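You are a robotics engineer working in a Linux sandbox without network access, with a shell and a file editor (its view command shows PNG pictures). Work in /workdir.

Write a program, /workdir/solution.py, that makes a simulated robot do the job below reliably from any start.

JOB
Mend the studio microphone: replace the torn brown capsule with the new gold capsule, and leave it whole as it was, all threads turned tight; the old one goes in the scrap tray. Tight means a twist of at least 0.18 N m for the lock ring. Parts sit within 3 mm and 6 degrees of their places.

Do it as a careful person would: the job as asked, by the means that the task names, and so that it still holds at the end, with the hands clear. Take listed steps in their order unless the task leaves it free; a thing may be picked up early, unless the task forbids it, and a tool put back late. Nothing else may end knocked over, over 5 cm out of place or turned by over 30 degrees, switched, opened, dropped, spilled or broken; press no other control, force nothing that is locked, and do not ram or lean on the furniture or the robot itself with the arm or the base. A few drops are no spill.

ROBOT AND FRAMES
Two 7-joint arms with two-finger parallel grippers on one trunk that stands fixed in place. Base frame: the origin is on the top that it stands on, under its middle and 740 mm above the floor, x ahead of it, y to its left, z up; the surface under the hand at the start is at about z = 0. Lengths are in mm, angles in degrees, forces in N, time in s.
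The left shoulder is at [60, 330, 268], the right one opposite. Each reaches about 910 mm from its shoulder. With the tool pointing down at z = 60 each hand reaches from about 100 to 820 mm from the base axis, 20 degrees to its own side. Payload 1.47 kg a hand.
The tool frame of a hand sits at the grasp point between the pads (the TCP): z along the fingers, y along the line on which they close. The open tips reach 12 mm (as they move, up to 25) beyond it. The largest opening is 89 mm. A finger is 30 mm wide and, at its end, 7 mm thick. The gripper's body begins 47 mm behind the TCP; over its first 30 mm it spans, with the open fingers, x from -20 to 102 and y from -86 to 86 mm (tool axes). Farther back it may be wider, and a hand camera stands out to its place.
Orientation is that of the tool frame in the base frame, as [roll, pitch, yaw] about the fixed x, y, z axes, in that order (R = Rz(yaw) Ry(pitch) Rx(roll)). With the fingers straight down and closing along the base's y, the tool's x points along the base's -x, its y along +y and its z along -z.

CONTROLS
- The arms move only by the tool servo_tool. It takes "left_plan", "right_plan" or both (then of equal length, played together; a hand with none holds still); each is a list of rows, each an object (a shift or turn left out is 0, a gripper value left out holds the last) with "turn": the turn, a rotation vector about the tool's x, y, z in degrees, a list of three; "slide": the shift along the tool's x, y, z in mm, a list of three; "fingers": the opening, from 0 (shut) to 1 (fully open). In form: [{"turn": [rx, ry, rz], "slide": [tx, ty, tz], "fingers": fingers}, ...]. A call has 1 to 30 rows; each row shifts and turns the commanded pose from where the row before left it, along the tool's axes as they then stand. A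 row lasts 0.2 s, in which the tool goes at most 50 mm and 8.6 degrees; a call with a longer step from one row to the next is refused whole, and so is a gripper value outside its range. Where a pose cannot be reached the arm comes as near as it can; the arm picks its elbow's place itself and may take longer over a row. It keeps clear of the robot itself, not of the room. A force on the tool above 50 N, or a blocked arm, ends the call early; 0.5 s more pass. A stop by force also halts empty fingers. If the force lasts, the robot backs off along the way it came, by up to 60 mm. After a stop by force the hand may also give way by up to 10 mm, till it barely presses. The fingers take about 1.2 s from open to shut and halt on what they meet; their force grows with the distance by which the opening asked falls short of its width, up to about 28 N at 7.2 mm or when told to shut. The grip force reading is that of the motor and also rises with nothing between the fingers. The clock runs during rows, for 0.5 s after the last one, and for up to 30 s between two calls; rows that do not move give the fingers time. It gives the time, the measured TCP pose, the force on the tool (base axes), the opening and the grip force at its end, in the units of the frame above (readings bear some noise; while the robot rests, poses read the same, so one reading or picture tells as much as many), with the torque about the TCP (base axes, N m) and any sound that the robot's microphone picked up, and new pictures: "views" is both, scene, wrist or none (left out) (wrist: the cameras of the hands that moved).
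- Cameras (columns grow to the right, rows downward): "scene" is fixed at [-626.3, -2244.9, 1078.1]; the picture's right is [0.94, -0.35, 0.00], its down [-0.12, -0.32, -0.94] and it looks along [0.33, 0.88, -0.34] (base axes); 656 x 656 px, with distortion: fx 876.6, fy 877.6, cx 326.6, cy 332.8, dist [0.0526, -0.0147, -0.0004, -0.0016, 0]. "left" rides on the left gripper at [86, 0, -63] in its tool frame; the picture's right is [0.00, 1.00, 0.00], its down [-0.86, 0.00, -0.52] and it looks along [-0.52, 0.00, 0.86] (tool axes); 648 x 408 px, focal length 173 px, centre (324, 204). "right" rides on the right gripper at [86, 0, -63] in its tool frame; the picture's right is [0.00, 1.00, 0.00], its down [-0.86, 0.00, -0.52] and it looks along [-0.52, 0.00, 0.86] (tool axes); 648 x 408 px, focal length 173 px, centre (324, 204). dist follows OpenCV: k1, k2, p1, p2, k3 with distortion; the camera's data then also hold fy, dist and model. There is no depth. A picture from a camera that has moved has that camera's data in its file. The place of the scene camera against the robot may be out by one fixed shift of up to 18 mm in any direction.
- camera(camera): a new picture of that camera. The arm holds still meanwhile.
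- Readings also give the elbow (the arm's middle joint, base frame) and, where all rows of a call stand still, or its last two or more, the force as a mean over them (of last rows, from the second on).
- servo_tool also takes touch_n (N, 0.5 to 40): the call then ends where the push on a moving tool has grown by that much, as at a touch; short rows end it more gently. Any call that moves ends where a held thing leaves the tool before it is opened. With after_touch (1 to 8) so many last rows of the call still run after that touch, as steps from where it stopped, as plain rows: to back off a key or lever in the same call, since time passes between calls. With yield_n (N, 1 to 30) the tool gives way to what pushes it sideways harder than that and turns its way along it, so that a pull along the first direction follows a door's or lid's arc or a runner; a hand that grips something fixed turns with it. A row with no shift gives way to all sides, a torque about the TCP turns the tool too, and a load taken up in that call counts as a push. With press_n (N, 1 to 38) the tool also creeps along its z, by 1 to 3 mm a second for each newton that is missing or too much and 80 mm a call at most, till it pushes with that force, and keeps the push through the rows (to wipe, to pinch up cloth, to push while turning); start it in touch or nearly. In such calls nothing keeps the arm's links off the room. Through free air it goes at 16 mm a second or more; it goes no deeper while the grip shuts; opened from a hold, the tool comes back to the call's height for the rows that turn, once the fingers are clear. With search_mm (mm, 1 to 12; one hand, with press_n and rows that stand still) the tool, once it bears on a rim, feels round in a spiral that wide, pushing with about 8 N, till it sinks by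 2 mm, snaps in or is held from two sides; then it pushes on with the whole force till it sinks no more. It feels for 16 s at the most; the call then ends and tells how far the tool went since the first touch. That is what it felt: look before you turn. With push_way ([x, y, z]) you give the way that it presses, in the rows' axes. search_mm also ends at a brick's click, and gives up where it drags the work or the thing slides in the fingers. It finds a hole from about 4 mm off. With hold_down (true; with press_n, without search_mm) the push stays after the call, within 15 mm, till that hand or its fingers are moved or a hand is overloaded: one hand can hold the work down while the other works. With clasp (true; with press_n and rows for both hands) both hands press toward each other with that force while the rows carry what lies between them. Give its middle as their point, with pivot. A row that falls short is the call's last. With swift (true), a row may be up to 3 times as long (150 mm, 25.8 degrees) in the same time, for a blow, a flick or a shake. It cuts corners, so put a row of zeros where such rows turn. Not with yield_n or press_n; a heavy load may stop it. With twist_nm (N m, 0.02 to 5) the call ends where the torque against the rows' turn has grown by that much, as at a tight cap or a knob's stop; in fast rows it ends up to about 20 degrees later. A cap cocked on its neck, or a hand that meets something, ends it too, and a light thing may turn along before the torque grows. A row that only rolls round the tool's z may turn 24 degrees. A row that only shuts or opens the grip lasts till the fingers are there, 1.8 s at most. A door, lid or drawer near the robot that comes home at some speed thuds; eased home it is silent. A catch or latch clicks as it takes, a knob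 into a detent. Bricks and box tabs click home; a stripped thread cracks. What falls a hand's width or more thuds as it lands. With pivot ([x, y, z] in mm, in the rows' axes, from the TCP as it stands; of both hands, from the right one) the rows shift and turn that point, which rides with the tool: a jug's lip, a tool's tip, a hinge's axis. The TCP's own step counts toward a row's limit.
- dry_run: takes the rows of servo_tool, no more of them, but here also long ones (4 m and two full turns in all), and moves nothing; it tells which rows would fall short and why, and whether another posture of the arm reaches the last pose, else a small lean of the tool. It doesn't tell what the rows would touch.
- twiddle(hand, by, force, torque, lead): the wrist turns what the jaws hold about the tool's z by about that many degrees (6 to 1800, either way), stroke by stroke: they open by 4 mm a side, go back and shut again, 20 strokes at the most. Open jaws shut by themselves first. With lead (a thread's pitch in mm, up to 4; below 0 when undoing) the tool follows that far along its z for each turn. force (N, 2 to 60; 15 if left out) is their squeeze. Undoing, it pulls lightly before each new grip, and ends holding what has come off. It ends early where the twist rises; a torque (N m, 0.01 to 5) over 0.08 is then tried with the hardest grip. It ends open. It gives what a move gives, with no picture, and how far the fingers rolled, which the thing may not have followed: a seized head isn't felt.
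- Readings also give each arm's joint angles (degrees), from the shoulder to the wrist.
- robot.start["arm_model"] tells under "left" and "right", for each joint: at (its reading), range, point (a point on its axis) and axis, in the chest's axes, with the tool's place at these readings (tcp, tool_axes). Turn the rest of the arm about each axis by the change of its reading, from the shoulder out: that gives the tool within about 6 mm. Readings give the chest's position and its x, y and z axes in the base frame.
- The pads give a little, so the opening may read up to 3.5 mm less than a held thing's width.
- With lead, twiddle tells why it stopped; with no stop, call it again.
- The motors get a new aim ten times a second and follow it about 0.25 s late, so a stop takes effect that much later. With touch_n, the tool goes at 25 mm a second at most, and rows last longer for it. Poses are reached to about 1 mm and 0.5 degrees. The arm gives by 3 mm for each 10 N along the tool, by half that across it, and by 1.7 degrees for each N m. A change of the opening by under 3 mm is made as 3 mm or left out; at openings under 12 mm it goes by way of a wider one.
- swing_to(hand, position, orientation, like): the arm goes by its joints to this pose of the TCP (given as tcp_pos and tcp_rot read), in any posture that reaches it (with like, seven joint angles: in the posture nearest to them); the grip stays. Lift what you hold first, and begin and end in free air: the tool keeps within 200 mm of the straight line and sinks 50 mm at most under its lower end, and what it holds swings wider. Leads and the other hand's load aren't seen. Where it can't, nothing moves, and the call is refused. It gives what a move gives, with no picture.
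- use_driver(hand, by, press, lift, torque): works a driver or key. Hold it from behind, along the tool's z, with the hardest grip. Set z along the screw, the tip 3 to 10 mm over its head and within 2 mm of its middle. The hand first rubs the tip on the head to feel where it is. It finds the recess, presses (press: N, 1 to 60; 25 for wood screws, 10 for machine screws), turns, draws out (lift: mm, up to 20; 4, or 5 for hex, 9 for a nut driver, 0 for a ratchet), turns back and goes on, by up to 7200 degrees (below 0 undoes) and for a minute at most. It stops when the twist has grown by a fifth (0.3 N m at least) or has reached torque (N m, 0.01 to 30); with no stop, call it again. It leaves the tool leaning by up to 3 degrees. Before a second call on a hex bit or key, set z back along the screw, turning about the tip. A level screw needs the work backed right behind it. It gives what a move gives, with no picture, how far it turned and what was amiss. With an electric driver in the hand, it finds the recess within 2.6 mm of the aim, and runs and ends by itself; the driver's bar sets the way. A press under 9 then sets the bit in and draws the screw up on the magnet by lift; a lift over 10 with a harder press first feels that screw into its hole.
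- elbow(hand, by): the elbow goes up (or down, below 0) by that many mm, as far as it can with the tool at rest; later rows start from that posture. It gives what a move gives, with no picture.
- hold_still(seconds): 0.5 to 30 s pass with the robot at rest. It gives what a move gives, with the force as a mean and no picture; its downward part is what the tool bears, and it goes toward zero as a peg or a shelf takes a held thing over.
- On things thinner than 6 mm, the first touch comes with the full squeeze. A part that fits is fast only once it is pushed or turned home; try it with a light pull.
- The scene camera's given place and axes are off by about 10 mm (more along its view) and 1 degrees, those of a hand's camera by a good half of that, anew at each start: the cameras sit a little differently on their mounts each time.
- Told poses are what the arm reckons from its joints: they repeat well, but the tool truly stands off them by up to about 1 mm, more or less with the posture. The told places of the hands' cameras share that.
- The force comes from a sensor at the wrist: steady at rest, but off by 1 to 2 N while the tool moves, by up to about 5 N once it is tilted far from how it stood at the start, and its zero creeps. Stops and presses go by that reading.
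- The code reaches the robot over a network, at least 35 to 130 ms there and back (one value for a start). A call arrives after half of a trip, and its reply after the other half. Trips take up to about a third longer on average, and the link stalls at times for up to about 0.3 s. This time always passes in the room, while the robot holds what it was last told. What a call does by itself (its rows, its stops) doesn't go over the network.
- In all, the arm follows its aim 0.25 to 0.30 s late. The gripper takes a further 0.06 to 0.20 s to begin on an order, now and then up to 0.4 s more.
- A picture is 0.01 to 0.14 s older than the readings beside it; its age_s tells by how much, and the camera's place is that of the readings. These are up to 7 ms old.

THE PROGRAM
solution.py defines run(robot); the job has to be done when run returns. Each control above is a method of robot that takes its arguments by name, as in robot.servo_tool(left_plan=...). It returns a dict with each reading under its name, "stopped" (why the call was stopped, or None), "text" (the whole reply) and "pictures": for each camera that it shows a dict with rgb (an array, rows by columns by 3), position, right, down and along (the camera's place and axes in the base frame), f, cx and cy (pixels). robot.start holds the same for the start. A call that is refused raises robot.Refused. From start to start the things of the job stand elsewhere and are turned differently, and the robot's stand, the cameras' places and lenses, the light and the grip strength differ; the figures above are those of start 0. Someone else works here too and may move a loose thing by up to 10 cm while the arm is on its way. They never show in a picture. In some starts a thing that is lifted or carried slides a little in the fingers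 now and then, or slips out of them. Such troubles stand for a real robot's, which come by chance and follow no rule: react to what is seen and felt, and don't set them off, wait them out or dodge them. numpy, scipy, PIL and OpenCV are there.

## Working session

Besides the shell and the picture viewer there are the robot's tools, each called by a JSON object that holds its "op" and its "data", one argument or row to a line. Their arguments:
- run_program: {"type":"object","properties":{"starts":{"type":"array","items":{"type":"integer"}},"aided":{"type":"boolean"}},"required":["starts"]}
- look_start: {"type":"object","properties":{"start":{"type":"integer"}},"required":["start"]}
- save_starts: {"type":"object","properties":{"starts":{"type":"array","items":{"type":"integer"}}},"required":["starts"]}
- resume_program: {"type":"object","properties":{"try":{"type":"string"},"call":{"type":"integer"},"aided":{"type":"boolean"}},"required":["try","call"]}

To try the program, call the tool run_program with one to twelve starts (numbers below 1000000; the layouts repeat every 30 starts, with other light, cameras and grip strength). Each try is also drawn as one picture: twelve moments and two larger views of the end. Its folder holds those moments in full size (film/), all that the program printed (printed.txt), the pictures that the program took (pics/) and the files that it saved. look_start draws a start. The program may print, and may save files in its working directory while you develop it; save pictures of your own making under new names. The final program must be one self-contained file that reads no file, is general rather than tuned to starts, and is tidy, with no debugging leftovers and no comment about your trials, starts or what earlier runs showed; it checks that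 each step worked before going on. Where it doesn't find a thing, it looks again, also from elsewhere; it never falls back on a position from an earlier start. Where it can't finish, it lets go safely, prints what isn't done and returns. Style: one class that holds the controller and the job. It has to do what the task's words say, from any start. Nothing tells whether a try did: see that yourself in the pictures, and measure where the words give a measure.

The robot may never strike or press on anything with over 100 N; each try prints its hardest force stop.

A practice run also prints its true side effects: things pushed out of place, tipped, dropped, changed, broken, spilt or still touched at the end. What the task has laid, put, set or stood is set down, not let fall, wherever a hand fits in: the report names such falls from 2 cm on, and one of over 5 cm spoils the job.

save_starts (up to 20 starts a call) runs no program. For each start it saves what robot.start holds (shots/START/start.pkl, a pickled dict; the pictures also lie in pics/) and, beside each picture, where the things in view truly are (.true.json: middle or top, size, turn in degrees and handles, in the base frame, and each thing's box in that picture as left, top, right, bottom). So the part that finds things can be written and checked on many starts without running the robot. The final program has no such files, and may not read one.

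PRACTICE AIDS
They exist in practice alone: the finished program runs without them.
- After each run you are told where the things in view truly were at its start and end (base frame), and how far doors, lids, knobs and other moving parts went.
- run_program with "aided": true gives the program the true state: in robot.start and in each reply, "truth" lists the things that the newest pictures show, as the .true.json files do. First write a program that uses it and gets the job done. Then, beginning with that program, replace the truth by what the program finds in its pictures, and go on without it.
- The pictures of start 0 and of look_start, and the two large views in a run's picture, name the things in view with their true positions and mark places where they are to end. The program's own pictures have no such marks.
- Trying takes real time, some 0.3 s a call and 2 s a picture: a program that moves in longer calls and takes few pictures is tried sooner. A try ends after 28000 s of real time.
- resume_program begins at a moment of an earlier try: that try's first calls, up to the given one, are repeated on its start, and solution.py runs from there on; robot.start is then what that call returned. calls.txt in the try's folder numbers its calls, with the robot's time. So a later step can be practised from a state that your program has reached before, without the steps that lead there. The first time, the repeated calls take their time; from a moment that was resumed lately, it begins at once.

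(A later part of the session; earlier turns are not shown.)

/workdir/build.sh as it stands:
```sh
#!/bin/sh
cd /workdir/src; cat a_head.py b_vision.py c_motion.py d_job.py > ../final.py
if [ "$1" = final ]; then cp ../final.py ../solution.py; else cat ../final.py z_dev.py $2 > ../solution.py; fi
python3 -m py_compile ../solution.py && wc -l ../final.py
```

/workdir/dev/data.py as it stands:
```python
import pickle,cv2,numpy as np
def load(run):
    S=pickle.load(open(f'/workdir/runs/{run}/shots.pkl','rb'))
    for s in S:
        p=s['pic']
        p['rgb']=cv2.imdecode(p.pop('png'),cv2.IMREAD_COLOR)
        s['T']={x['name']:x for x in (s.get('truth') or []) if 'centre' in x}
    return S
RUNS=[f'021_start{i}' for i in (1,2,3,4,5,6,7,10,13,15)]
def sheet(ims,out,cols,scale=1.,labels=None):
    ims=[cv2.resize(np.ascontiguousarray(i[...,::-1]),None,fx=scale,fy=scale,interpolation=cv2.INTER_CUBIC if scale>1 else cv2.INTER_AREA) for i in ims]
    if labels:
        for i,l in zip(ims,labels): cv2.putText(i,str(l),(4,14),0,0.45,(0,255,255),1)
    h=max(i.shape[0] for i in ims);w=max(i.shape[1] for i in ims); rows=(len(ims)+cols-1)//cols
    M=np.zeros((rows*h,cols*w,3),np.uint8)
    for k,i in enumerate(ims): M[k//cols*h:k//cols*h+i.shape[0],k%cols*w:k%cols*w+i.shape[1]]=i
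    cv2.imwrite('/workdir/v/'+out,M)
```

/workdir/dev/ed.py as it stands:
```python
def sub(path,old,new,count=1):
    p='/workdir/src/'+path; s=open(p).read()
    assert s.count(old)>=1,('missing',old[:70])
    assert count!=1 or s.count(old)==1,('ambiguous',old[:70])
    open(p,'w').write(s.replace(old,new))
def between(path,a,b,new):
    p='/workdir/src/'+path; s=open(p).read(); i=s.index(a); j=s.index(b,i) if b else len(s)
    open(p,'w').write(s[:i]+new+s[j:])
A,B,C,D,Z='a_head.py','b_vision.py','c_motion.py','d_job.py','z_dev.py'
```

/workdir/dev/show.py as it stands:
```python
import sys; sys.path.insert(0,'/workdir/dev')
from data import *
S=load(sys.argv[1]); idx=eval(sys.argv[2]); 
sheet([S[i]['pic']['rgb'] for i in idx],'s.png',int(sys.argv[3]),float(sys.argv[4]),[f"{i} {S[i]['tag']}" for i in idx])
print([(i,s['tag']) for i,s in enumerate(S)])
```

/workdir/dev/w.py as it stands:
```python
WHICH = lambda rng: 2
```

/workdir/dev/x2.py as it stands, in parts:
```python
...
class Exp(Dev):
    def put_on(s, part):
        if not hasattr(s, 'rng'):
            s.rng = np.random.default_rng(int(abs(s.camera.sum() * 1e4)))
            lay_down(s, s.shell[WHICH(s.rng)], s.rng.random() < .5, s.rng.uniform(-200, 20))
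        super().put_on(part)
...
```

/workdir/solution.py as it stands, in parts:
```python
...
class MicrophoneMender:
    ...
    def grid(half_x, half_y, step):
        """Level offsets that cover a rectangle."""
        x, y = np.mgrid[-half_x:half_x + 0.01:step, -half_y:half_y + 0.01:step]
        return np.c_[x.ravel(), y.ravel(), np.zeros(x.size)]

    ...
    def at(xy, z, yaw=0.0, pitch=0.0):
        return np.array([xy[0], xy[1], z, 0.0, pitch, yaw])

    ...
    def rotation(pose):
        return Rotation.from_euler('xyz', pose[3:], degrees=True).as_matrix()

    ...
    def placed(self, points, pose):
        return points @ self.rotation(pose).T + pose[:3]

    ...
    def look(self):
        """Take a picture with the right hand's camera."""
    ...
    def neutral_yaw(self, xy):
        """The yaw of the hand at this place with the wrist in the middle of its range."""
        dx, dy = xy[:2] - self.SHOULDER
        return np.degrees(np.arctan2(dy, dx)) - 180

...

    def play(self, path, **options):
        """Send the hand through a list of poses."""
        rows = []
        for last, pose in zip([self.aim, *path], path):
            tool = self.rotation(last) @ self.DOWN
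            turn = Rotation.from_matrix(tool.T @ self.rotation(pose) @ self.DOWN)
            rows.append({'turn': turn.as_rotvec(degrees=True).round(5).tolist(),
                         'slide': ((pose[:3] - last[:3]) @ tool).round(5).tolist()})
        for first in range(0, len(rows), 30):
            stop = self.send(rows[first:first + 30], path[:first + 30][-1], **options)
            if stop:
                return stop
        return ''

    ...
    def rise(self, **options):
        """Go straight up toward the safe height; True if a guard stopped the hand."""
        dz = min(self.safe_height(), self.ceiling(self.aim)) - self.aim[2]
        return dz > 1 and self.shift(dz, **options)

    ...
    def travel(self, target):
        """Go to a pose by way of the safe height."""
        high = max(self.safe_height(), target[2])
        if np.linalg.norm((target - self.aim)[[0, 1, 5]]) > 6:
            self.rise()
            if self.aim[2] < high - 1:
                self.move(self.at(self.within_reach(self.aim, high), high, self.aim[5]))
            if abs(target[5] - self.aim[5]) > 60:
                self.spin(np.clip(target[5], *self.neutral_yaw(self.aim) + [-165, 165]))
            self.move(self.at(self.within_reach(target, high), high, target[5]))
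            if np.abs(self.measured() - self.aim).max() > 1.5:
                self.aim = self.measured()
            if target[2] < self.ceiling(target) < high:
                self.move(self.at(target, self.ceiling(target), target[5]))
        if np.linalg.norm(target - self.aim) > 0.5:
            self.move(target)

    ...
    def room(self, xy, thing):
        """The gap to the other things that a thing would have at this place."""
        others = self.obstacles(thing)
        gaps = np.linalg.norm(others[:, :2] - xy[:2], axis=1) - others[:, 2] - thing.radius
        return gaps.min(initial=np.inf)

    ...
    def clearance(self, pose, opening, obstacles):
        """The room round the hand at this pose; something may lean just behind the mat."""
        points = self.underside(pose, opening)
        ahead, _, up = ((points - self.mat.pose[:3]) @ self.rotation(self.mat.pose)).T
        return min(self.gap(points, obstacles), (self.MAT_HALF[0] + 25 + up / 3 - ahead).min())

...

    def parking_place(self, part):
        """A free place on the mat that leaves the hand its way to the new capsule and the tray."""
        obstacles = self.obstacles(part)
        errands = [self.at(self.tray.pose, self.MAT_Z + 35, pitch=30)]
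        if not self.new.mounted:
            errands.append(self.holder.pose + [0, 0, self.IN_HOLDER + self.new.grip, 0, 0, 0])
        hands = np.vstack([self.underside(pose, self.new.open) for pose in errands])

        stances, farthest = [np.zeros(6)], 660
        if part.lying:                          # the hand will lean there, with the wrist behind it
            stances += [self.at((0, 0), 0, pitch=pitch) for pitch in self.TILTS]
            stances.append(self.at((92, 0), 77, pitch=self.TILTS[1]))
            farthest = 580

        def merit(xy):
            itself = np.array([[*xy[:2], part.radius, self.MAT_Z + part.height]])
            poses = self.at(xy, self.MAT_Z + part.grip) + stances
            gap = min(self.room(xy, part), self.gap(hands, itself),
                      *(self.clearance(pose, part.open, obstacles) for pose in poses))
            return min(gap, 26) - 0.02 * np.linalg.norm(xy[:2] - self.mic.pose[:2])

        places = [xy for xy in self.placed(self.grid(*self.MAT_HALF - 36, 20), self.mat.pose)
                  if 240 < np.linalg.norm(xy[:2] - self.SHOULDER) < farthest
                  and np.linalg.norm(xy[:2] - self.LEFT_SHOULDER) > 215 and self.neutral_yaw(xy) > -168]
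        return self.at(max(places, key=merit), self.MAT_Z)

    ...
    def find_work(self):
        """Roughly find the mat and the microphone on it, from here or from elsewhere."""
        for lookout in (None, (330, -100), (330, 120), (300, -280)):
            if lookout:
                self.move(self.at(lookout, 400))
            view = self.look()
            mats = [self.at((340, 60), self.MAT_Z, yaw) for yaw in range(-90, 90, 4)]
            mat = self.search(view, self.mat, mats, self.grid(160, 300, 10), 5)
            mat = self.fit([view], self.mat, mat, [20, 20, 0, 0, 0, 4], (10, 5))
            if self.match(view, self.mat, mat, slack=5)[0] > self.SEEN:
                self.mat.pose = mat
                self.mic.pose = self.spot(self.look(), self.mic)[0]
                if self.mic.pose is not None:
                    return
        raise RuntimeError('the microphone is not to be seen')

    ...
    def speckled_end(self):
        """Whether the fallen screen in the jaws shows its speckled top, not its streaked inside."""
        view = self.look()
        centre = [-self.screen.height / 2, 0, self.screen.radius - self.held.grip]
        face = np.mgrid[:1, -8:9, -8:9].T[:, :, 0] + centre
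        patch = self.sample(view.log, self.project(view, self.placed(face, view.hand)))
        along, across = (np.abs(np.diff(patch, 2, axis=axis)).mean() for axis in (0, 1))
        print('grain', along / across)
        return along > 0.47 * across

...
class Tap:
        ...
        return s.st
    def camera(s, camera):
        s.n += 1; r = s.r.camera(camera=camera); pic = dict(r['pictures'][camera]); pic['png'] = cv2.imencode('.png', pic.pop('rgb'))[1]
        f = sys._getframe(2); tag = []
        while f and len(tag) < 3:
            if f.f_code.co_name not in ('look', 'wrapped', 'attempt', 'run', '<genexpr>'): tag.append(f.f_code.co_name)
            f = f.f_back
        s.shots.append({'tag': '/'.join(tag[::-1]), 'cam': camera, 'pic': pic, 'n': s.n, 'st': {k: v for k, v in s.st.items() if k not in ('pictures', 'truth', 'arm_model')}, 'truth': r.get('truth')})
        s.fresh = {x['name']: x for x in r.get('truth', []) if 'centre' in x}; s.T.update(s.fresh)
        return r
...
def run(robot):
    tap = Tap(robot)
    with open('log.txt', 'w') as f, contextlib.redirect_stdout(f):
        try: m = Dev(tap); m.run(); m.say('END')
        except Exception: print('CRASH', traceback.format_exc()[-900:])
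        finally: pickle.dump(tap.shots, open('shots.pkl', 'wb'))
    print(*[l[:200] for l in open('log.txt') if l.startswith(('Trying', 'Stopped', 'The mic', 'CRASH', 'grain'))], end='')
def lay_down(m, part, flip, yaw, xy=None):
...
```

View /workdir/v/s.png

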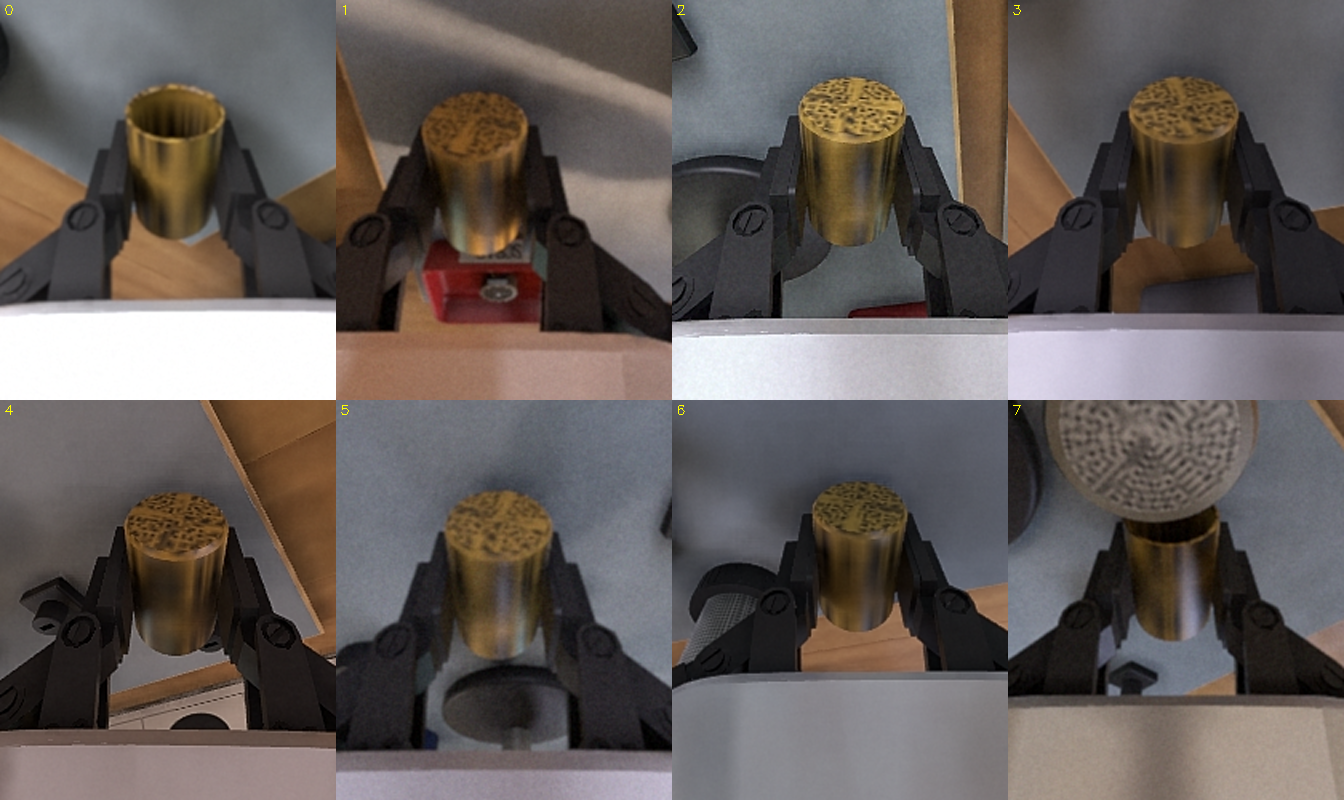

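```bash
cd /workdir && sed -n '345,358p' runs/044_start1515/calls.txt | cut -c1-330; sed -n '/grain/,$p' runs/044_start1515/log.txt | grep place | head -3
```

```text
345 476.4 s servo_tool
346 476.4 s camera
347 477.4 s servo_tool
348 477.5 s camera
349 479.1 s servo_tool
350 479.9 s servo_tool
351 481.1 s servo_tool
352 482.7 s servo_tool
353 484.3 s servo_tool
354 485.5 s servo_tool
355 487.1 s servo_tool
356 488.6 s servo_tool
357 491.6 s servo_tool
358 492.8 s servo_tool
462 c336 s38 place [-60.5 219.8]
507 c373 s43 place [-60.5 219.8]
544 c405 s48 place [-60.5 219.8]
```

```bash
cd /workdir/dev && cat > e20.py <<'EOF'
from ed import *
between(C, "    def play(self, path, **options):", "        for first in range(0, len(rows), 30):", '''    def rows(self, path):
        """The rows that lead the hand through a list of poses."""
        rows = []
        for last, pose in zip([self.aim, *path], path):
            tool = self.rotation(last) @ self.DOWN
            turn = Rotation.from_matrix(tool.T @ self.rotation(pose) @ self.DOWN)
            rows.append({'turn': turn.as_rotvec(degrees=True).round(5).tolist(),
                         'slide': ((pose[:3] - last[:3]) @ tool).round(5).tolist()})
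        return rows

    def play(self, path, **options):
        rows = self.rows(path)
''')
sub(C, '''    def parking_place(self, part):''', '''    def can_lean(self, pose):
        """Whether the arm can lean the hand both ways at this pose and above it."""
        path = list(np.linspace(self.aim, pose, 4)[1:])
        path += [self.at(pose, pose[2] + dz, pitch=1.1 * pitch) for dz in (0, 60) for pitch in self.TILTS]
        return 'fall short' not in self.robot.dry_run(right_plan=self.rows(path))['text']

    def parking_place(self, part):''')
between(C, "        stances, farthest = ", None, '''        z = self.MAT_Z + part.grip
        stances = [np.zeros(6)]
        if part.lying:                          # the hand will lean there, with the wrist behind it
            stances += [self.at((0, 0), 0, pitch=pitch) for pitch in self.TILTS]
            stances.append(self.at((92, 0), 77, pitch=self.TILTS[1]))

        def merit(xy):
            itself = np.array([[*xy[:2], part.radius, self.MAT_Z + part.height]])
            gap = min(self.room(xy, part), self.gap(hands, itself),
                      *(self.clearance(pose, part.open, obstacles) for pose in self.at(xy, z) + stances))
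            return min(gap, 26) - 0.02 * np.linalg.norm(xy[:2] - self.mic.pose[:2])

        places = [xy for xy in self.placed(self.grid(*self.MAT_HALF - 36, 20), self.mat.pose)
                  if 240 < np.linalg.norm(xy[:2] - self.SHOULDER) < 660
                  and np.linalg.norm(xy[:2] - self.LEFT_SHOULDER) > 215 and self.neutral_yaw(xy) > -168]
        for xy in sorted(places, key=merit, reverse=True):
            if not part.lying or merit(xy) > 0 and self.can_lean(self.at(xy, z)):
                return self.at(xy, self.MAT_Z)
        raise RuntimeError(f'there is no room for the {part.name}')

''')
sub(D, "along > 0.47 * across", "along > 0.39 * across")
sub(D, '''        view = self.look()
        centre = [-self''', '''        self.rise()
        view = self.look()
        centre = [-self''')
sub(Z, "    def camera(s, camera):", "    def dry_run(s, **k):\n        r = s.r.dry_run(**k); s.n += 1; print('   dry', r['text'][:110].replace('\\n', ' ')); return r\n    def camera(s, camera):")
EOF
python3 e20.py; cd ..; echo "WHICH = lambda rng: [2, 2, 0, 1][rng.integers(4)]" > dev/w.py; ./build.sh x "../dev/x2.py ../dev/w.py"; sed -i "s/'The mic', 'CRASH'/'The mic', 'CRASH', 'grain'/; s/s.shell\[WHICH(s.rng)\]/s.shell[2 if s.mic.pose[1] < 0 or s.mic.pose[1] > 150 else WHICH(s.rng)]/" solution.py; cat runs/*/log.txt | grep -c . ; for d in runs/03[12]*; do n=${d##*start}; echo $((n%30)) $(grep -o "microphone \[[^]]*" $d/log.txt | head -1 | awk '{print int(($3==""?$4:$3)+0.5)}'); done | sort -n | uniq | tr '\n' ';'
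```

```text
1133 ../final.py
24873
3 80;4 80;4 81;5 180;6 80;7 80;10 30;11 79;13 181;15 -19;16 81;18 80;19 80;22 80;23 80;25 30;25 31;26 79;27 80;28 80;29 80;
```

{"op": "run_program", "data": {
  "starts": [1515,1818,2015,2053,2080,2101,2132,2168,2199,2232]
}}

```text
start 1515: the program ran to its end; ended at 733 s after 523 calls; force stops 0; side effects: none; picture: runs/045_start1515/film.png
truly, at the start (base frame, mm): head basket middle [305.0, -20.0, 185.0], turned -90.0 degrees; windscreen middle [305.0, -20.0, 199.0], turned -90.0 degrees; new gold capsule middle [325.0, 110.0, 44.0], turned -90.0 degrees; lock ring middle [305.0, -20.0, 151.0], turned -90.0 degrees; mic scrap top [380.0, -210.0, 16.0], turned -90.0 degrees; studio microphone middle [305.0, -20.0, 90.0], turned -90.0 degrees; microphone leaflet middle [589.0, 160.0, 133.0], turned -90.0 degrees; scrap tray middle [380.0, -210.0, 23.0], turned -90.0 degrees
truly, at the end (base frame, mm): head basket middle [304.0, -20.0, 185.0], turned -90.0 degrees; windscreen middle [305.0, -20.0, 199.0], turned -92.0 degrees; new gold capsule middle [305.0, -20.0, 181.0], turned -89.0 degrees; lock ring middle [305.0, -20.0, 151.0], turned 173.0 degrees; torn brown capsule middle [385.0, -213.0, 20.0], turned -105.0 degrees; mic scrap top [380.0, -210.0, 16.0], turned -90.0 degrees; studio microphone middle [305.0, -20.0, 90.0], turned -91.0 degrees; microphone board middle [305.0, -20.0, 16.0], turned -90.0 degrees; scrap tray middle [380.0, -210.0, 23.0], turned -90.0 degrees; microphone leaflet middle [589.0, 160.0, 133.0], turned -90.0 degrees
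Trying again: the fallen inner screen is seen, not the inner screen
 grain 0.7220469
 The microphone is mended.

start 1818: the program ran to its end; ended at 724 s after 517 calls; force stops 0; side effects: none; picture: runs/045_start1818/film.png
truly, at the start (base frame, mm): windscreen middle [305.0, 80.0, 199.0], turned -90.0 degrees; new gold capsule middle [325.0, 210.0, 44.0], turned -90.0 degrees; lock ring middle [305.0, 80.0, 151.0], turned -90.0 degrees; mic scrap top [380.0, -110.0, 16.0], turned -90.0 degrees; studio microphone middle [305.0, 80.0, 90.0], turned -90.0 degrees; scrap tray middle [380.0, -110.0, 23.0], turned -90.0 degrees; microphone board middle [305.0, 80.0, 16.0], turned -90.0 degrees; microphone leaflet middle [592.0, 278.0, 133.0], turned -90.0 degrees
truly, at the end (base frame, mm): windscreen middle [305.0, 80.0, 199.0], turned -90.0 degrees; new gold capsule middle [305.0, 80.0, 181.0], turned -89.0 degrees; lock ring middle [305.0, 80.0, 151.0], turned 171.0 degrees; torn brown capsule middle [385.0, -110.0, 20.0], turned -88.0 degrees; mic scrap top [380.0, -110.0, 16.0], turned -90.0 degrees; studio microphone middle [305.0, 80.0, 90.0], turned -91.0 degrees; microphone board middle [305.0, 80.0, 16.0], turned -90.0 degrees; scrap tray middle [380.0, -110.0, 23.0], turned -90.0 degrees; microphone leaflet middle [592.0, 278.0, 133.0], turned -90.0 degrees
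Trying again: the fallen inner screen is seen, not the inner screen
 grain 0.18605992
 The microphone is mended.

start 2015: the program ran to its end; ended at 590 s after 402 calls; force stops 0; side effects: none; picture: runs/045_start2015/film.png
truly, at the start (base frame, mm): windscreen middle [305.0, 180.0, 199.0], turned -90.0 degrees; new gold capsule middle [325.0, 310.0, 44.0], turned -90.0 degrees; lock ring middle [305.0, 180.0, 151.0], turned -90.0 degrees; mic scrap top [380.0, -10.0, 16.0], turned -90.0 degrees; microphone leaflet middle [574.0, 371.0, 133.0], turned -89.0 degrees; studio microphone middle [305.0, 180.0, 90.0], turned -90.0 degrees; scrap tray middle [380.0, -10.0, 23.0], turned -90.0 degrees; microphone board middle [305.0, 180.0, 16.0], turned -90.0 degrees
truly, at the end (base frame, mm): windscreen middle [305.0, 180.0, 199.0], turned -87.0 degrees; new gold capsule middle [305.0, 180.0, 181.0], turned -90.0 degrees; lock ring middle [305.0, 180.0, 151.0], turned 172.0 degrees; torn brown capsule middle [384.0, -12.0, 20.0], turned -89.0 degrees; mic scrap top [380.0, -10.0, 16.0], turned -90.0 degrees; studio microphone middle [305.0, 180.0, 90.0], turned -90.0 degrees; microphone board middle [305.0, 180.0, 16.0], turned -90.0 degrees; scrap tray middle [380.0, -10.0, 23.0], turned -90.0 degrees; microphone leaflet middle [574.0, 371.0, 133.0], turned -89.0 degrees
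Trying again: there is no room for the fallen inner screen
 The microphone is mended.

start 2053: the program ran to its end; ended at 616 s after 408 calls; force stops 0; side effects: none; picture: runs/045_start2053/film.png
truly, at the start (base frame, mm): windscreen middle [305.0, 180.0, 199.0], turned -90.0 degrees; new gold capsule middle [325.0, 310.0, 44.0], turned -90.0 degrees; lock ring middle [305.0, 180.0, 151.0], turned -90.0 degrees; mic scrap top [380.0, -10.0, 16.0], turned -90.0 degrees; studio microphone middle [305.0, 180.0, 90.0], turned -90.0 degrees; microphone leaflet middle [588.0, 308.0, 133.0], turned -91.0 degrees; scrap tray middle [380.0, -10.0, 23.0], turned -90.0 degrees; microphone board middle [305.0, 180.0, 16.0], turned -90.0 degrees
truly, at the end (base frame, mm): windscreen middle [305.0, 180.0, 199.0], turned -81.0 degrees; new gold capsule middle [305.0, 180.0, 181.0], turned -90.0 degrees; lock ring middle [305.0, 180.0, 151.0], turned 158.0 degrees; torn brown capsule middle [385.0, -9.0, 20.0], turned -85.0 degrees; mic scrap top [380.0, -10.0, 16.0], turned -90.0 degrees; studio microphone middle [305.0, 180.0, 90.0], turned -90.0 degrees; microphone board middle [305.0, 180.0, 16.0], turned -90.0 degrees; scrap tray middle [380.0, -10.0, 23.0], turned -90.0 degrees; microphone leaflet middle [588.0, 308.0, 133.0], turned -91.0 degrees
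Trying again: there is no room for the fallen inner screen
 The microphone is mended.

start 2080: the program ran to its end; ended at 736 s after 526 calls; force stops 0; side effects: none; picture: runs/045_start2080/film.png
truly, at the start (base frame, mm): windscreen middle [305.0, 30.0, 199.0], turned -90.0 degrees; new gold capsule middle [325.0, 160.0, 44.0], turned -90.0 degrees; lock ring middle [305.0, 30.0, 151.0], turned -90.0 degrees; mic scrap top [380.0, -160.0, 16.0], turned -90.0 degrees; studio microphone middle [305.0, 30.0, 90.0], turned -90.0 degrees; microphone leaflet middle [574.0, 201.0, 133.0], turned -87.0 degrees; scrap tray middle [380.0, -160.0, 23.0], turned -90.0 degrees; microphone board middle [305.0, 30.0, 16.0], turned -90.0 degrees
truly, at the end (base frame, mm): windscreen middle [305.0, 30.0, 199.0], turned -104.0 degrees; new gold capsule middle [304.0, 30.0, 181.0], turned -90.0 degrees; lock ring middle [304.0, 30.0, 151.0], turned -173.0 degrees; torn brown capsule middle [378.0, -162.0, 20.0], turned -91.0 degrees; mic scrap top [380.0, -160.0, 16.0], turned -90.0 degrees; studio microphone middle [304.0, 30.0, 90.0], turned -90.0 degrees; microphone board middle [305.0, 30.0, 16.0], turned -90.0 degrees; scrap tray middle [380.0, -160.0, 23.0], turned -90.0 degrees; microphone leaflet middle [574.0, 201.0, 133.0], turned -87.0 degrees
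Trying again: the fallen windscreen is seen, not the windscreen
 The microphone is mended.

start 2101: the program ran to its end; ended at 734 s after 505 calls; force stops 0; side effects: none; picture: runs/045_start2101/film.png
truly, at the start (base frame, mm): head basket middle [305.0, 80.0, 185.0], turned -90.0 degrees; windscreen middle [305.0, 80.0, 199.0], turned -90.0 degrees; new gold capsule middle [325.0, 210.0, 44.0], turned -90.0 degrees; lock ring middle [305.0, 80.0, 151.0], turned -90.0 degrees; mic scrap top [380.0, -110.0, 16.0], turned -90.0 degrees; studio microphone middle [305.0, 80.0, 90.0], turned -90.0 degrees; scrap tray middle [380.0, -110.0, 23.0], turned -90.0 degrees; microphone board middle [305.0, 80.0, 16.0], turned -90.0 degrees; microphone leaflet middle [583.0, 242.0, 133.0], turned -92.0 degrees
truly, at the end (base frame, mm): windscreen middle [305.0, 80.0, 199.0], turned -88.0 degrees; new gold capsule middle [305.0, 80.0, 181.0], turned -91.0 degrees; lock ring middle [305.0, 80.0, 151.0], turned 172.0 degrees; torn brown capsule middle [386.0, -113.0, 20.0], turned -88.0 degrees; mic scrap top [380.0, -110.0, 16.0], turned -90.0 degrees; studio microphone middle [305.0, 80.0, 90.0], turned -89.0 degrees; microphone board middle [305.0, 80.0, 16.0], turned -90.0 degrees; scrap tray middle [380.0, -110.0, 23.0], turned -90.0 degrees; microphone leaflet middle [583.0, 242.0, 133.0], turned -92.0 degrees
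Trying again: the fallen inner screen is seen, not the inner screen
 grain 0.71216905
 The microphone is mended.

start 2132: the program ran to its end; ended at 1076 s after 773 calls; force stops 4, the hardest at 50 N; side effects: none; picture: runs/045_start2132/film.png
truly, at the start (base frame, mm): windscreen middle [305.0, 80.0, 199.0], turned -90.0 degrees; new gold capsule middle [325.0, 210.0, 44.0], turned -90.0 degrees; lock ring middle [305.0, 80.0, 151.0], turned -90.0 degrees; mic scrap top [380.0, -110.0, 16.0], turned -90.0 degrees; studio microphone middle [305.0, 80.0, 90.0], turned -90.0 degrees; scrap tray middle [380.0, -110.0, 23.0], turned -90.0 degrees; microphone leaflet middle [564.0, 296.0, 133.0], turned -91.0 degrees; microphone board middle [305.0, 80.0, 16.0], turned -90.0 degrees
truly, at the end (base frame, mm): head basket middle [305.0, 80.0, 185.0], turned -91.0 degrees; windscreen middle [398.0, 177.0, 50.0], turned -67.0 degrees; new gold capsule middle [305.0, 81.0, 181.0], turned -90.0 degrees; lock ring middle [305.0, 81.0, 151.0], turned 172.0 degrees; torn brown capsule middle [385.0, -112.0, 20.0], turned -86.0 degrees; mic scrap top [380.0, -110.0, 16.0], turned -90.0 degrees; studio microphone middle [305.0, 81.0, 90.0], turned -91.0 degrees; microphone board middle [305.0, 80.0, 16.0], turned -90.0 degrees; microphone leaflet middle [564.0, 296.0, 133.0], turned -91.0 degrees; scrap tray middle [380.0, -110.0, 23.0], turned -90.0 degrees
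Trying again: the fallen windscreen is seen, not the windscreen
 Trying again: stopped in row 1 (right hand): the force on the tool passed its limit at 50 N (the readings are from after the stop); the commanded pose is now the measured one
 Trying again: the windscreen has slipped out
 Trying again: stopped in row 1 (right hand): the force on the tool passed its limit at 50 N (the readings are from after the stop); the commanded pose is now the measured one
 Trying again: stopped in row 1 (right hand): the force on the tool passed its limit at 50 N (the readings are from after the stop); the commanded pose is now the measured one
 Trying again: the windscreen does not go on
 Trying again: stopped in row 1 (right hand): the force on the tool passed its limit at 50 N (the readings are from after the stop); the commanded pose is now the measured one
 Stopped: the windscreen does not go on. Not done: put the windscreen back.

start 2168: the program ran to its end; ended at 816 s after 558 calls; force stops 0; side effects: none; picture: runs/045_start2168/film.png
truly, at the start (base frame, mm): head basket middle [305.0, 80.0, 185.0], turned -90.0 degrees; windscreen middle [305.0, 80.0, 199.0], turned -90.0 degrees; new gold capsule middle [325.0, 210.0, 44.0], turned -90.0 degrees; lock ring middle [305.0, 80.0, 151.0], turned -90.0 degrees; mic scrap top [380.0, -110.0, 16.0], turned -90.0 degrees; scrap tray middle [380.0, -110.0, 23.0], turned -90.0 degrees; studio microphone middle [305.0, 80.0, 90.0], turned -90.0 degrees; microphone board middle [305.0, 80.0, 16.0], turned -90.0 degrees; orange t-shirt middle [306.0, -385.0, 36.0], its own corners (two of the hem, then the upper outer ends) [[310.0, -464.0, 5.0], [302.0, -392.0, 5.0], [404.0, -336.0, 5.0],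 [229.0, -440.0, 5.0]], the middle of its top edge [328.0, -301.0, 9.0], 20% lying open
truly, at the end (base frame, mm): head basket middle [305.0, 80.0, 185.0], turned -76.0 degrees; windscreen middle [305.0, 79.0, 199.0], turned -88.0 degrees; new gold capsule middle [305.0, 80.0, 181.0], turned -91.0 degrees; lock ring middle [305.0, 80.0, 151.0], turned -175.0 degrees; torn brown capsule middle [381.0, -111.0, 20.0], turned -86.0 degrees; mic scrap top [380.0, -110.0, 16.0], turned -90.0 degrees; studio microphone middle [305.0, 80.0, 90.0], turned -90.0 degrees; microphone board middle [305.0, 80.0, 16.0], turned -90.0 degrees; scrap tray middle [380.0, -110.0, 23.0], turned -90.0 degrees; microphone leaflet middle [577.0, 280.0, 133.0], turned -87.0 degrees
Trying again: the head basket does not come off by itself
 Trying again: the fallen head basket is seen, not the head basket
 The microphone is mended.

start 2199: the program ran to its end; ended at 699 s after 497 calls; force stops 0; side effects: none; picture: runs/045_start2199/film.png
truly, at the start (base frame, mm): windscreen middle [305.0, 80.0, 199.0], turned -90.0 degrees; new gold capsule middle [325.0, 210.0, 44.0], turned -90.0 degrees; lock ring middle [305.0, 80.0, 151.0], turned -90.0 degrees; mic scrap top [380.0, -110.0, 16.0], turned -90.0 degrees; studio microphone middle [305.0, 80.0, 90.0], turned -90.0 degrees; scrap tray middle [380.0, -110.0, 23.0], turned -90.0 degrees
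truly, at the end (base frame, mm): windscreen middle [304.0, 80.0, 199.0], turned -86.0 degrees; new gold capsule middle [305.0, 80.0, 181.0], turned -90.0 degrees; lock ring middle [305.0, 80.0, 151.0], turned 173.0 degrees; torn brown capsule middle [389.0, -107.0, 20.0], turned -82.0 degrees; mic scrap top [380.0, -110.0, 16.0], turned -90.0 degrees; studio microphone middle [305.0, 80.0, 90.0], turned -90.0 degrees; microphone board middle [305.0, 80.0, 16.0], turned -90.0 degrees; scrap tray middle [380.0, -110.0, 23.0], turned -90.0 degrees; microphone leaflet middle [568.0, 246.0, 133.0], turned -88.0 degrees
Trying again: the fallen inner screen is seen, not the inner screen
 grain 0.14796904
 The microphone is mended.

start 2232: the program ran to its end; ended at 760 s after 529 calls; force stops 0; side effects: none; picture: runs/045_start2232/film.png
truly, at the start (base frame, mm): windscreen middle [305.0, 80.0, 199.0], turned -90.0 degrees; new gold capsule middle [325.0, 210.0, 44.0], turned -90.0 degrees; lock ring middle [305.0, 80.0, 151.0], turned -90.0 degrees; mic scrap top [380.0, -110.0, 16.0], turned -90.0 degrees; studio microphone middle [305.0, 80.0, 90.0], turned -90.0 degrees; microphone leaflet middle [571.0, 285.0, 133.0], turned -91.0 degrees; microphone board middle [305.0, 80.0, 16.0], turned -90.0 degrees; scrap tray middle [380.0, -110.0, 23.0], turned -90.0 degrees
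truly, at the end (base frame, mm): windscreen middle [304.0, 80.0, 199.0], turned -85.0 degrees; new gold capsule middle [305.0, 80.0, 181.0], turned -90.0 degrees; lock ring middle [305.0, 80.0, 151.0], turned 172.0 degrees; torn brown capsule middle [387.0, -110.0, 20.0], turned -87.0 degrees; mic scrap top [380.0, -110.0, 16.0], turned -90.0 degrees; studio microphone middle [305.0, 80.0, 90.0], turned -89.0 degrees; microphone board middle [305.0, 80.0, 16.0], turned -90.0 degrees; scrap tray middle [380.0, -110.0, 23.0], turned -90.0 degrees; microphone leaflet middle [571.0, 285.0, 133.0], turned -91.0 degrees
Trying again: the fallen inner screen is seen, not the inner screen
 grain 0.69841045
 The microphone is mended.
```

```bash
cd /workdir && echo == 2132; sed -n '/LAID/,$p' runs/045_start2132/log.txt | grep -v "grip 0 5\|grip 67" | cut -c1-170 | head -75; echo == 2168;  sed -n '/take_off head/,/take_off inner/p' runs/045_start2168/log.txt | cut -c1-170; echo == 2015; grep -c dry runs/045_start2015/log.txt; grep "dry\|place" runs/045_start2015/log.txt | sort | uniq -c | head
```

```text
== 2132
459 c310 s35 LAID windscreen [219.7 -34.4  12. ] yaw -103.21150997443168 flip True
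460 c311 s35 yaw inner screen 0 clear 29
466 c315 s36 spot inner screen near [405.9 160.3   0. ] q0.92 
466 c315 s36 yaw inner screen 0 clear 30
467 c317 s37 spot inner screen near [405.9 160.2   0. ] q0.85 
472 c320 s37 lower 43.0 False [406.7 159.5  41.8]
477 c325 s37 grip 0 36.9 Mz -0.01 undone 1080 [405.3 160.1  42.3  -0. ]
483 c330 s38 spot microphone near [304.4  79.8   0.2] q0.99 
493 c334 s38 lower 181.5 False [304.7  80.4 182.9]
495 c337 s39 spot microphone near [304.   79.7   0.2] q0.98 
495 c338 s40 height inner screen err -2.0 q0.72  tcp [304.7  80.2 248. ]
495 c338 s40 STEP put_on head basket
497 c339 s40 yaw head basket 0 clear 27
499 c342 s41 spot head basket near [203.9 139.    0. ] q0.90 
499 c342 s41 yaw head basket 0 clear 27
500 c344 s42 spot head basket near [204.3 139.3   0. ] q0.91 
508 c350 s42 lower 58.0 False [205.  138.9  57.8]
514 c355 s42 grip 0 41.4 Mz 0.00 undone 1080 [204.8 139.9  57.9  -0. ]
520 c360 s43 spot microphone near [304.1  80.    0.2] q1.00 
536 c369 s43 lower 196.5 True [305.   79.8 198. ]
540 c374 s44 spot microphone near [304.4  79.8   0.2] q0.99 
551 c382 s44 lower 166.0 True [305.   80.4 171.5]
653 c431 s44 STEP put_on windscreen
654 c432 s44 yaw windscreen 0 clear 33
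657 c435 s45 spot windscreen near [209.5 -13.5   0. ] q0.48 
657 c435 s45 spot fallen windscreen near [225.9 -11.1 257.1] q0.77 
Trying again: the fallen windscreen is seen, not the windscreen
665 c439 s45 yaw fallen windscreen -90 clear 19
669 c443 s46 spot fallen windscreen near [225.6 -10.7 256.6] q0.76 
669 c443 s46 yaw fallen windscreen -90 clear 19
670 c445 s47 spot fallen windscreen near [226.   -7.2 257.1] q0.70 
670 c445 s47 spot windscreen near [225.9 -12.4  77.1] q0.58 
670 c445 s47 yaw fallen windscreen -90 clear 16
671 c447 s48 spot fallen windscreen near [226.2  -6.3 257.5] q0.77 
678 c452 s48 lower 42.0 False [226.6  -6.1  41.9]
   ! 454 680.9 [] stopped in row 1 (right hand): the held thing left the tool; the commanded pose is now the [226.7, -6.0, 42.1] 57.4
681 c454 s48 grip 56.3 57.4 Mz 0.00 undone -9 [226.7  -6.   42.1 -90. ]
   dry every row is in reach
684 c457 s48 place [-100.7 -139.6]
696 c463 s48 lower 40.0 False [204.1 -59.3  40.9]
698 c466 s49 spot fallen windscreen near [204.5 -59.3  -7.3] q0.79 
699 c468 s50 spot fallen windscreen near [206.8 -59.3  -7.8] q0.82 
706 c471 s50 lower 42.0 False [207.  -59.1  42.3]
709 c473 s50 grip 56.3 56.2 Mz 0.01 undone -9 [207.1 -59.1  42.7  -0.2]
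   ! 478 719.6 [] stopped in row 12 (right hand): the held thing left the tool; the commanded pose is now th [207.5, -60.4, 64.5] 56.2
726 c483 s50 lower 42.0 True [207.  -60.   53.9]
731 c487 s51 spot windscreen near [220.7 -60.2   0. ] q0.73 
731 c487 s51 spot fallen windscreen near [214.1 -57.5 341.7] q0.67 
734 c489 s51 yaw windscreen 0 clear 37
736 c492 s52 spot windscreen near [229.1 -63.    0. ] q0.75 
736 c492 s52 yaw windscreen 0 clear 37
740 c496 s53 spot windscreen near [228.5 -62.7   0. ] q0.77 
740 c496 s53 yaw windscreen 0 clear 37
741 c498 s54 spot windscreen near [228.1 -62.2   0. ] q0.74 
741 c498 s54 spot fallen windscreen near [219.6 -59.4 342.9] q0.69 
750 c504 s54 lower 42.0 False [228.1 -61.6  42.8]
   ! 509 755.2 [] stopped in row 1 (right hand): the force on the tool passed its limit at 50 N (the reading [229.7, -60.8, 46.7] 58.5
Trying again: stopped in row 1 (right hand): the force on the tool passed its limit at 50 N (the readings are from after the stop); the commanded pose is now the measured
   ! 510 756.2 [] stopped in row 3 (right hand): the held thing left the tool; the commanded pose is now the [230.0, -60.6, 46.2] 56.2
765 c513 s54 yaw windscreen 0 clear 37
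766 c515 s55 spot windscreen near [227.4 -57.5   0. ] q0.70 
766 c515 s55 spot fallen windscreen near [239.  -53.9 200.9] q0.70 
766 c515 s55 yaw windscreen 0 clear 37
767 c517 s56 spot windscreen near [227.1 -64.7   0. ] q0.78 
767 c517 s56 yaw windscreen 0 clear 37
771 c521 s57 spot windscreen near [227.4 -64.2   0. ] q0.76 
771 c521 s57 yaw windscreen 0 clear 37
772 c523 s58 spot windscreen near [229.7 -64.9   0. ] q0.75 
781 c529 s58 lower 42.0 False [230.4 -64.7  41.6]
785 c532 s58 grip 56.3 58.1 Mz 0.00 undone -9 [230.  -64.9  42.4  -0.1]
   ! 534 788.3 [] stopped in row 4 (right hand): the held thing left the tool; the commanded pose is now the [229.8, -64.7, 53.7] 56.2
788 c535 s59 height windscreen err -23.7 q0.50  tcp [229.8 -64.7  53.7]
   ! 536 789.1 [] stopped in row 1 (right hand): the held thing left the tool; the commanded pose is now the [230.4, -65.3, 54.8] 56.2
789 c537 s60 height windscreen err -26.5 q0.53  tcp [230.4 -65.3  54.8]
790 c539 s61 height windscreen err -25.1 q0.59  tcp [229.2 -66.1  55.7]
== 2168
91 c54 s11 STEP take_off head basket
95 c58 s12 spot microphone near [305.3  80.   -0.3] q1.00 
104 c63 s12 lower 166.0 True [305.   80.  171.6]
110 c66 s12 grip 0 57.5 Mz 0.00 undone 0 [ 305.    79.5  172.8 -270.2]
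128 c74 s12 grip 0 57.5 Mz 0.00 undone 270 [ 305.    79.6  173.9 -270.3]
142 c81 s12 grip 0 57.5 Mz 0.00 undone 540 [ 305.    79.8  173.9 -270.2]
156 c88 s12 grip 0 57.5 Mz 0.00 undone 810 [ 304.9   80.   174.1 -270. ]
170 c95 s12 grip 0 57.5 Mz 0.00 undone 1080 [ 305.1   79.6  175.3 -270.3]
180 c102 s13 spot microphone near [305.3  79.4  -0.3] q1.00 
185 c105 s13 lower 198.0 False [305.2  79.8 197.9]
188 c107 s13 grip 0 41.5 Mz 0.00 undone 1080 [305.2  79.7 198.   -0.1]
200 c117 s13 feed 2 False 201.7:0.8 203.4:0.9 206.3:1.2 208.0:1.1 210.1:0.1 212.3:1.0 213.9:1.2
Trying again: the head basket does not come off by itself
211 c125 s14 spot microphone near [305.1  79.9  -0.3] q1.00 
216 c128 s14 lower 198.0 False [304.7  79.9 198.1]
219 c130 s14 grip 0 41.5 Mz 0.01 undone 1080 [304.7  79.9 198.1  -0.1]
232 c140 s14 feed 2 False 201.8:1.1 203.4:0.9 206.4:1.4 207.6:1.3 210.4:1.3 211.8:1.5 213.6:1.5
235 c142 s15 height inner screen err -1.6 q0.49  tcp [304.9  79.6 276.4]
235 c142 s15 place [-100.2   60.7]
245 c148 s15 lower 56.0 True [204.4 141.2  58. ]
247 c151 s16 spot head basket near [202.9 140.9   0. ] q0.91 
247 c151 s16 STEP take_off inner screen
== 2015
0
      1 189 c112 s14 place [ -40.7 -220. ]
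      1 221 c132 s16 place [ 99.6 -60.2]
      1 368 c254 s30 place [ 99.6 -60.2]
      1 54 c28 s10 place [-100.4  -79.9]
```

```bash
cd /workdir && python3 dev/show.py 045_start2132 "range(47,59)" 3 0.8 >/dev/null
```

```text
(no output)
```

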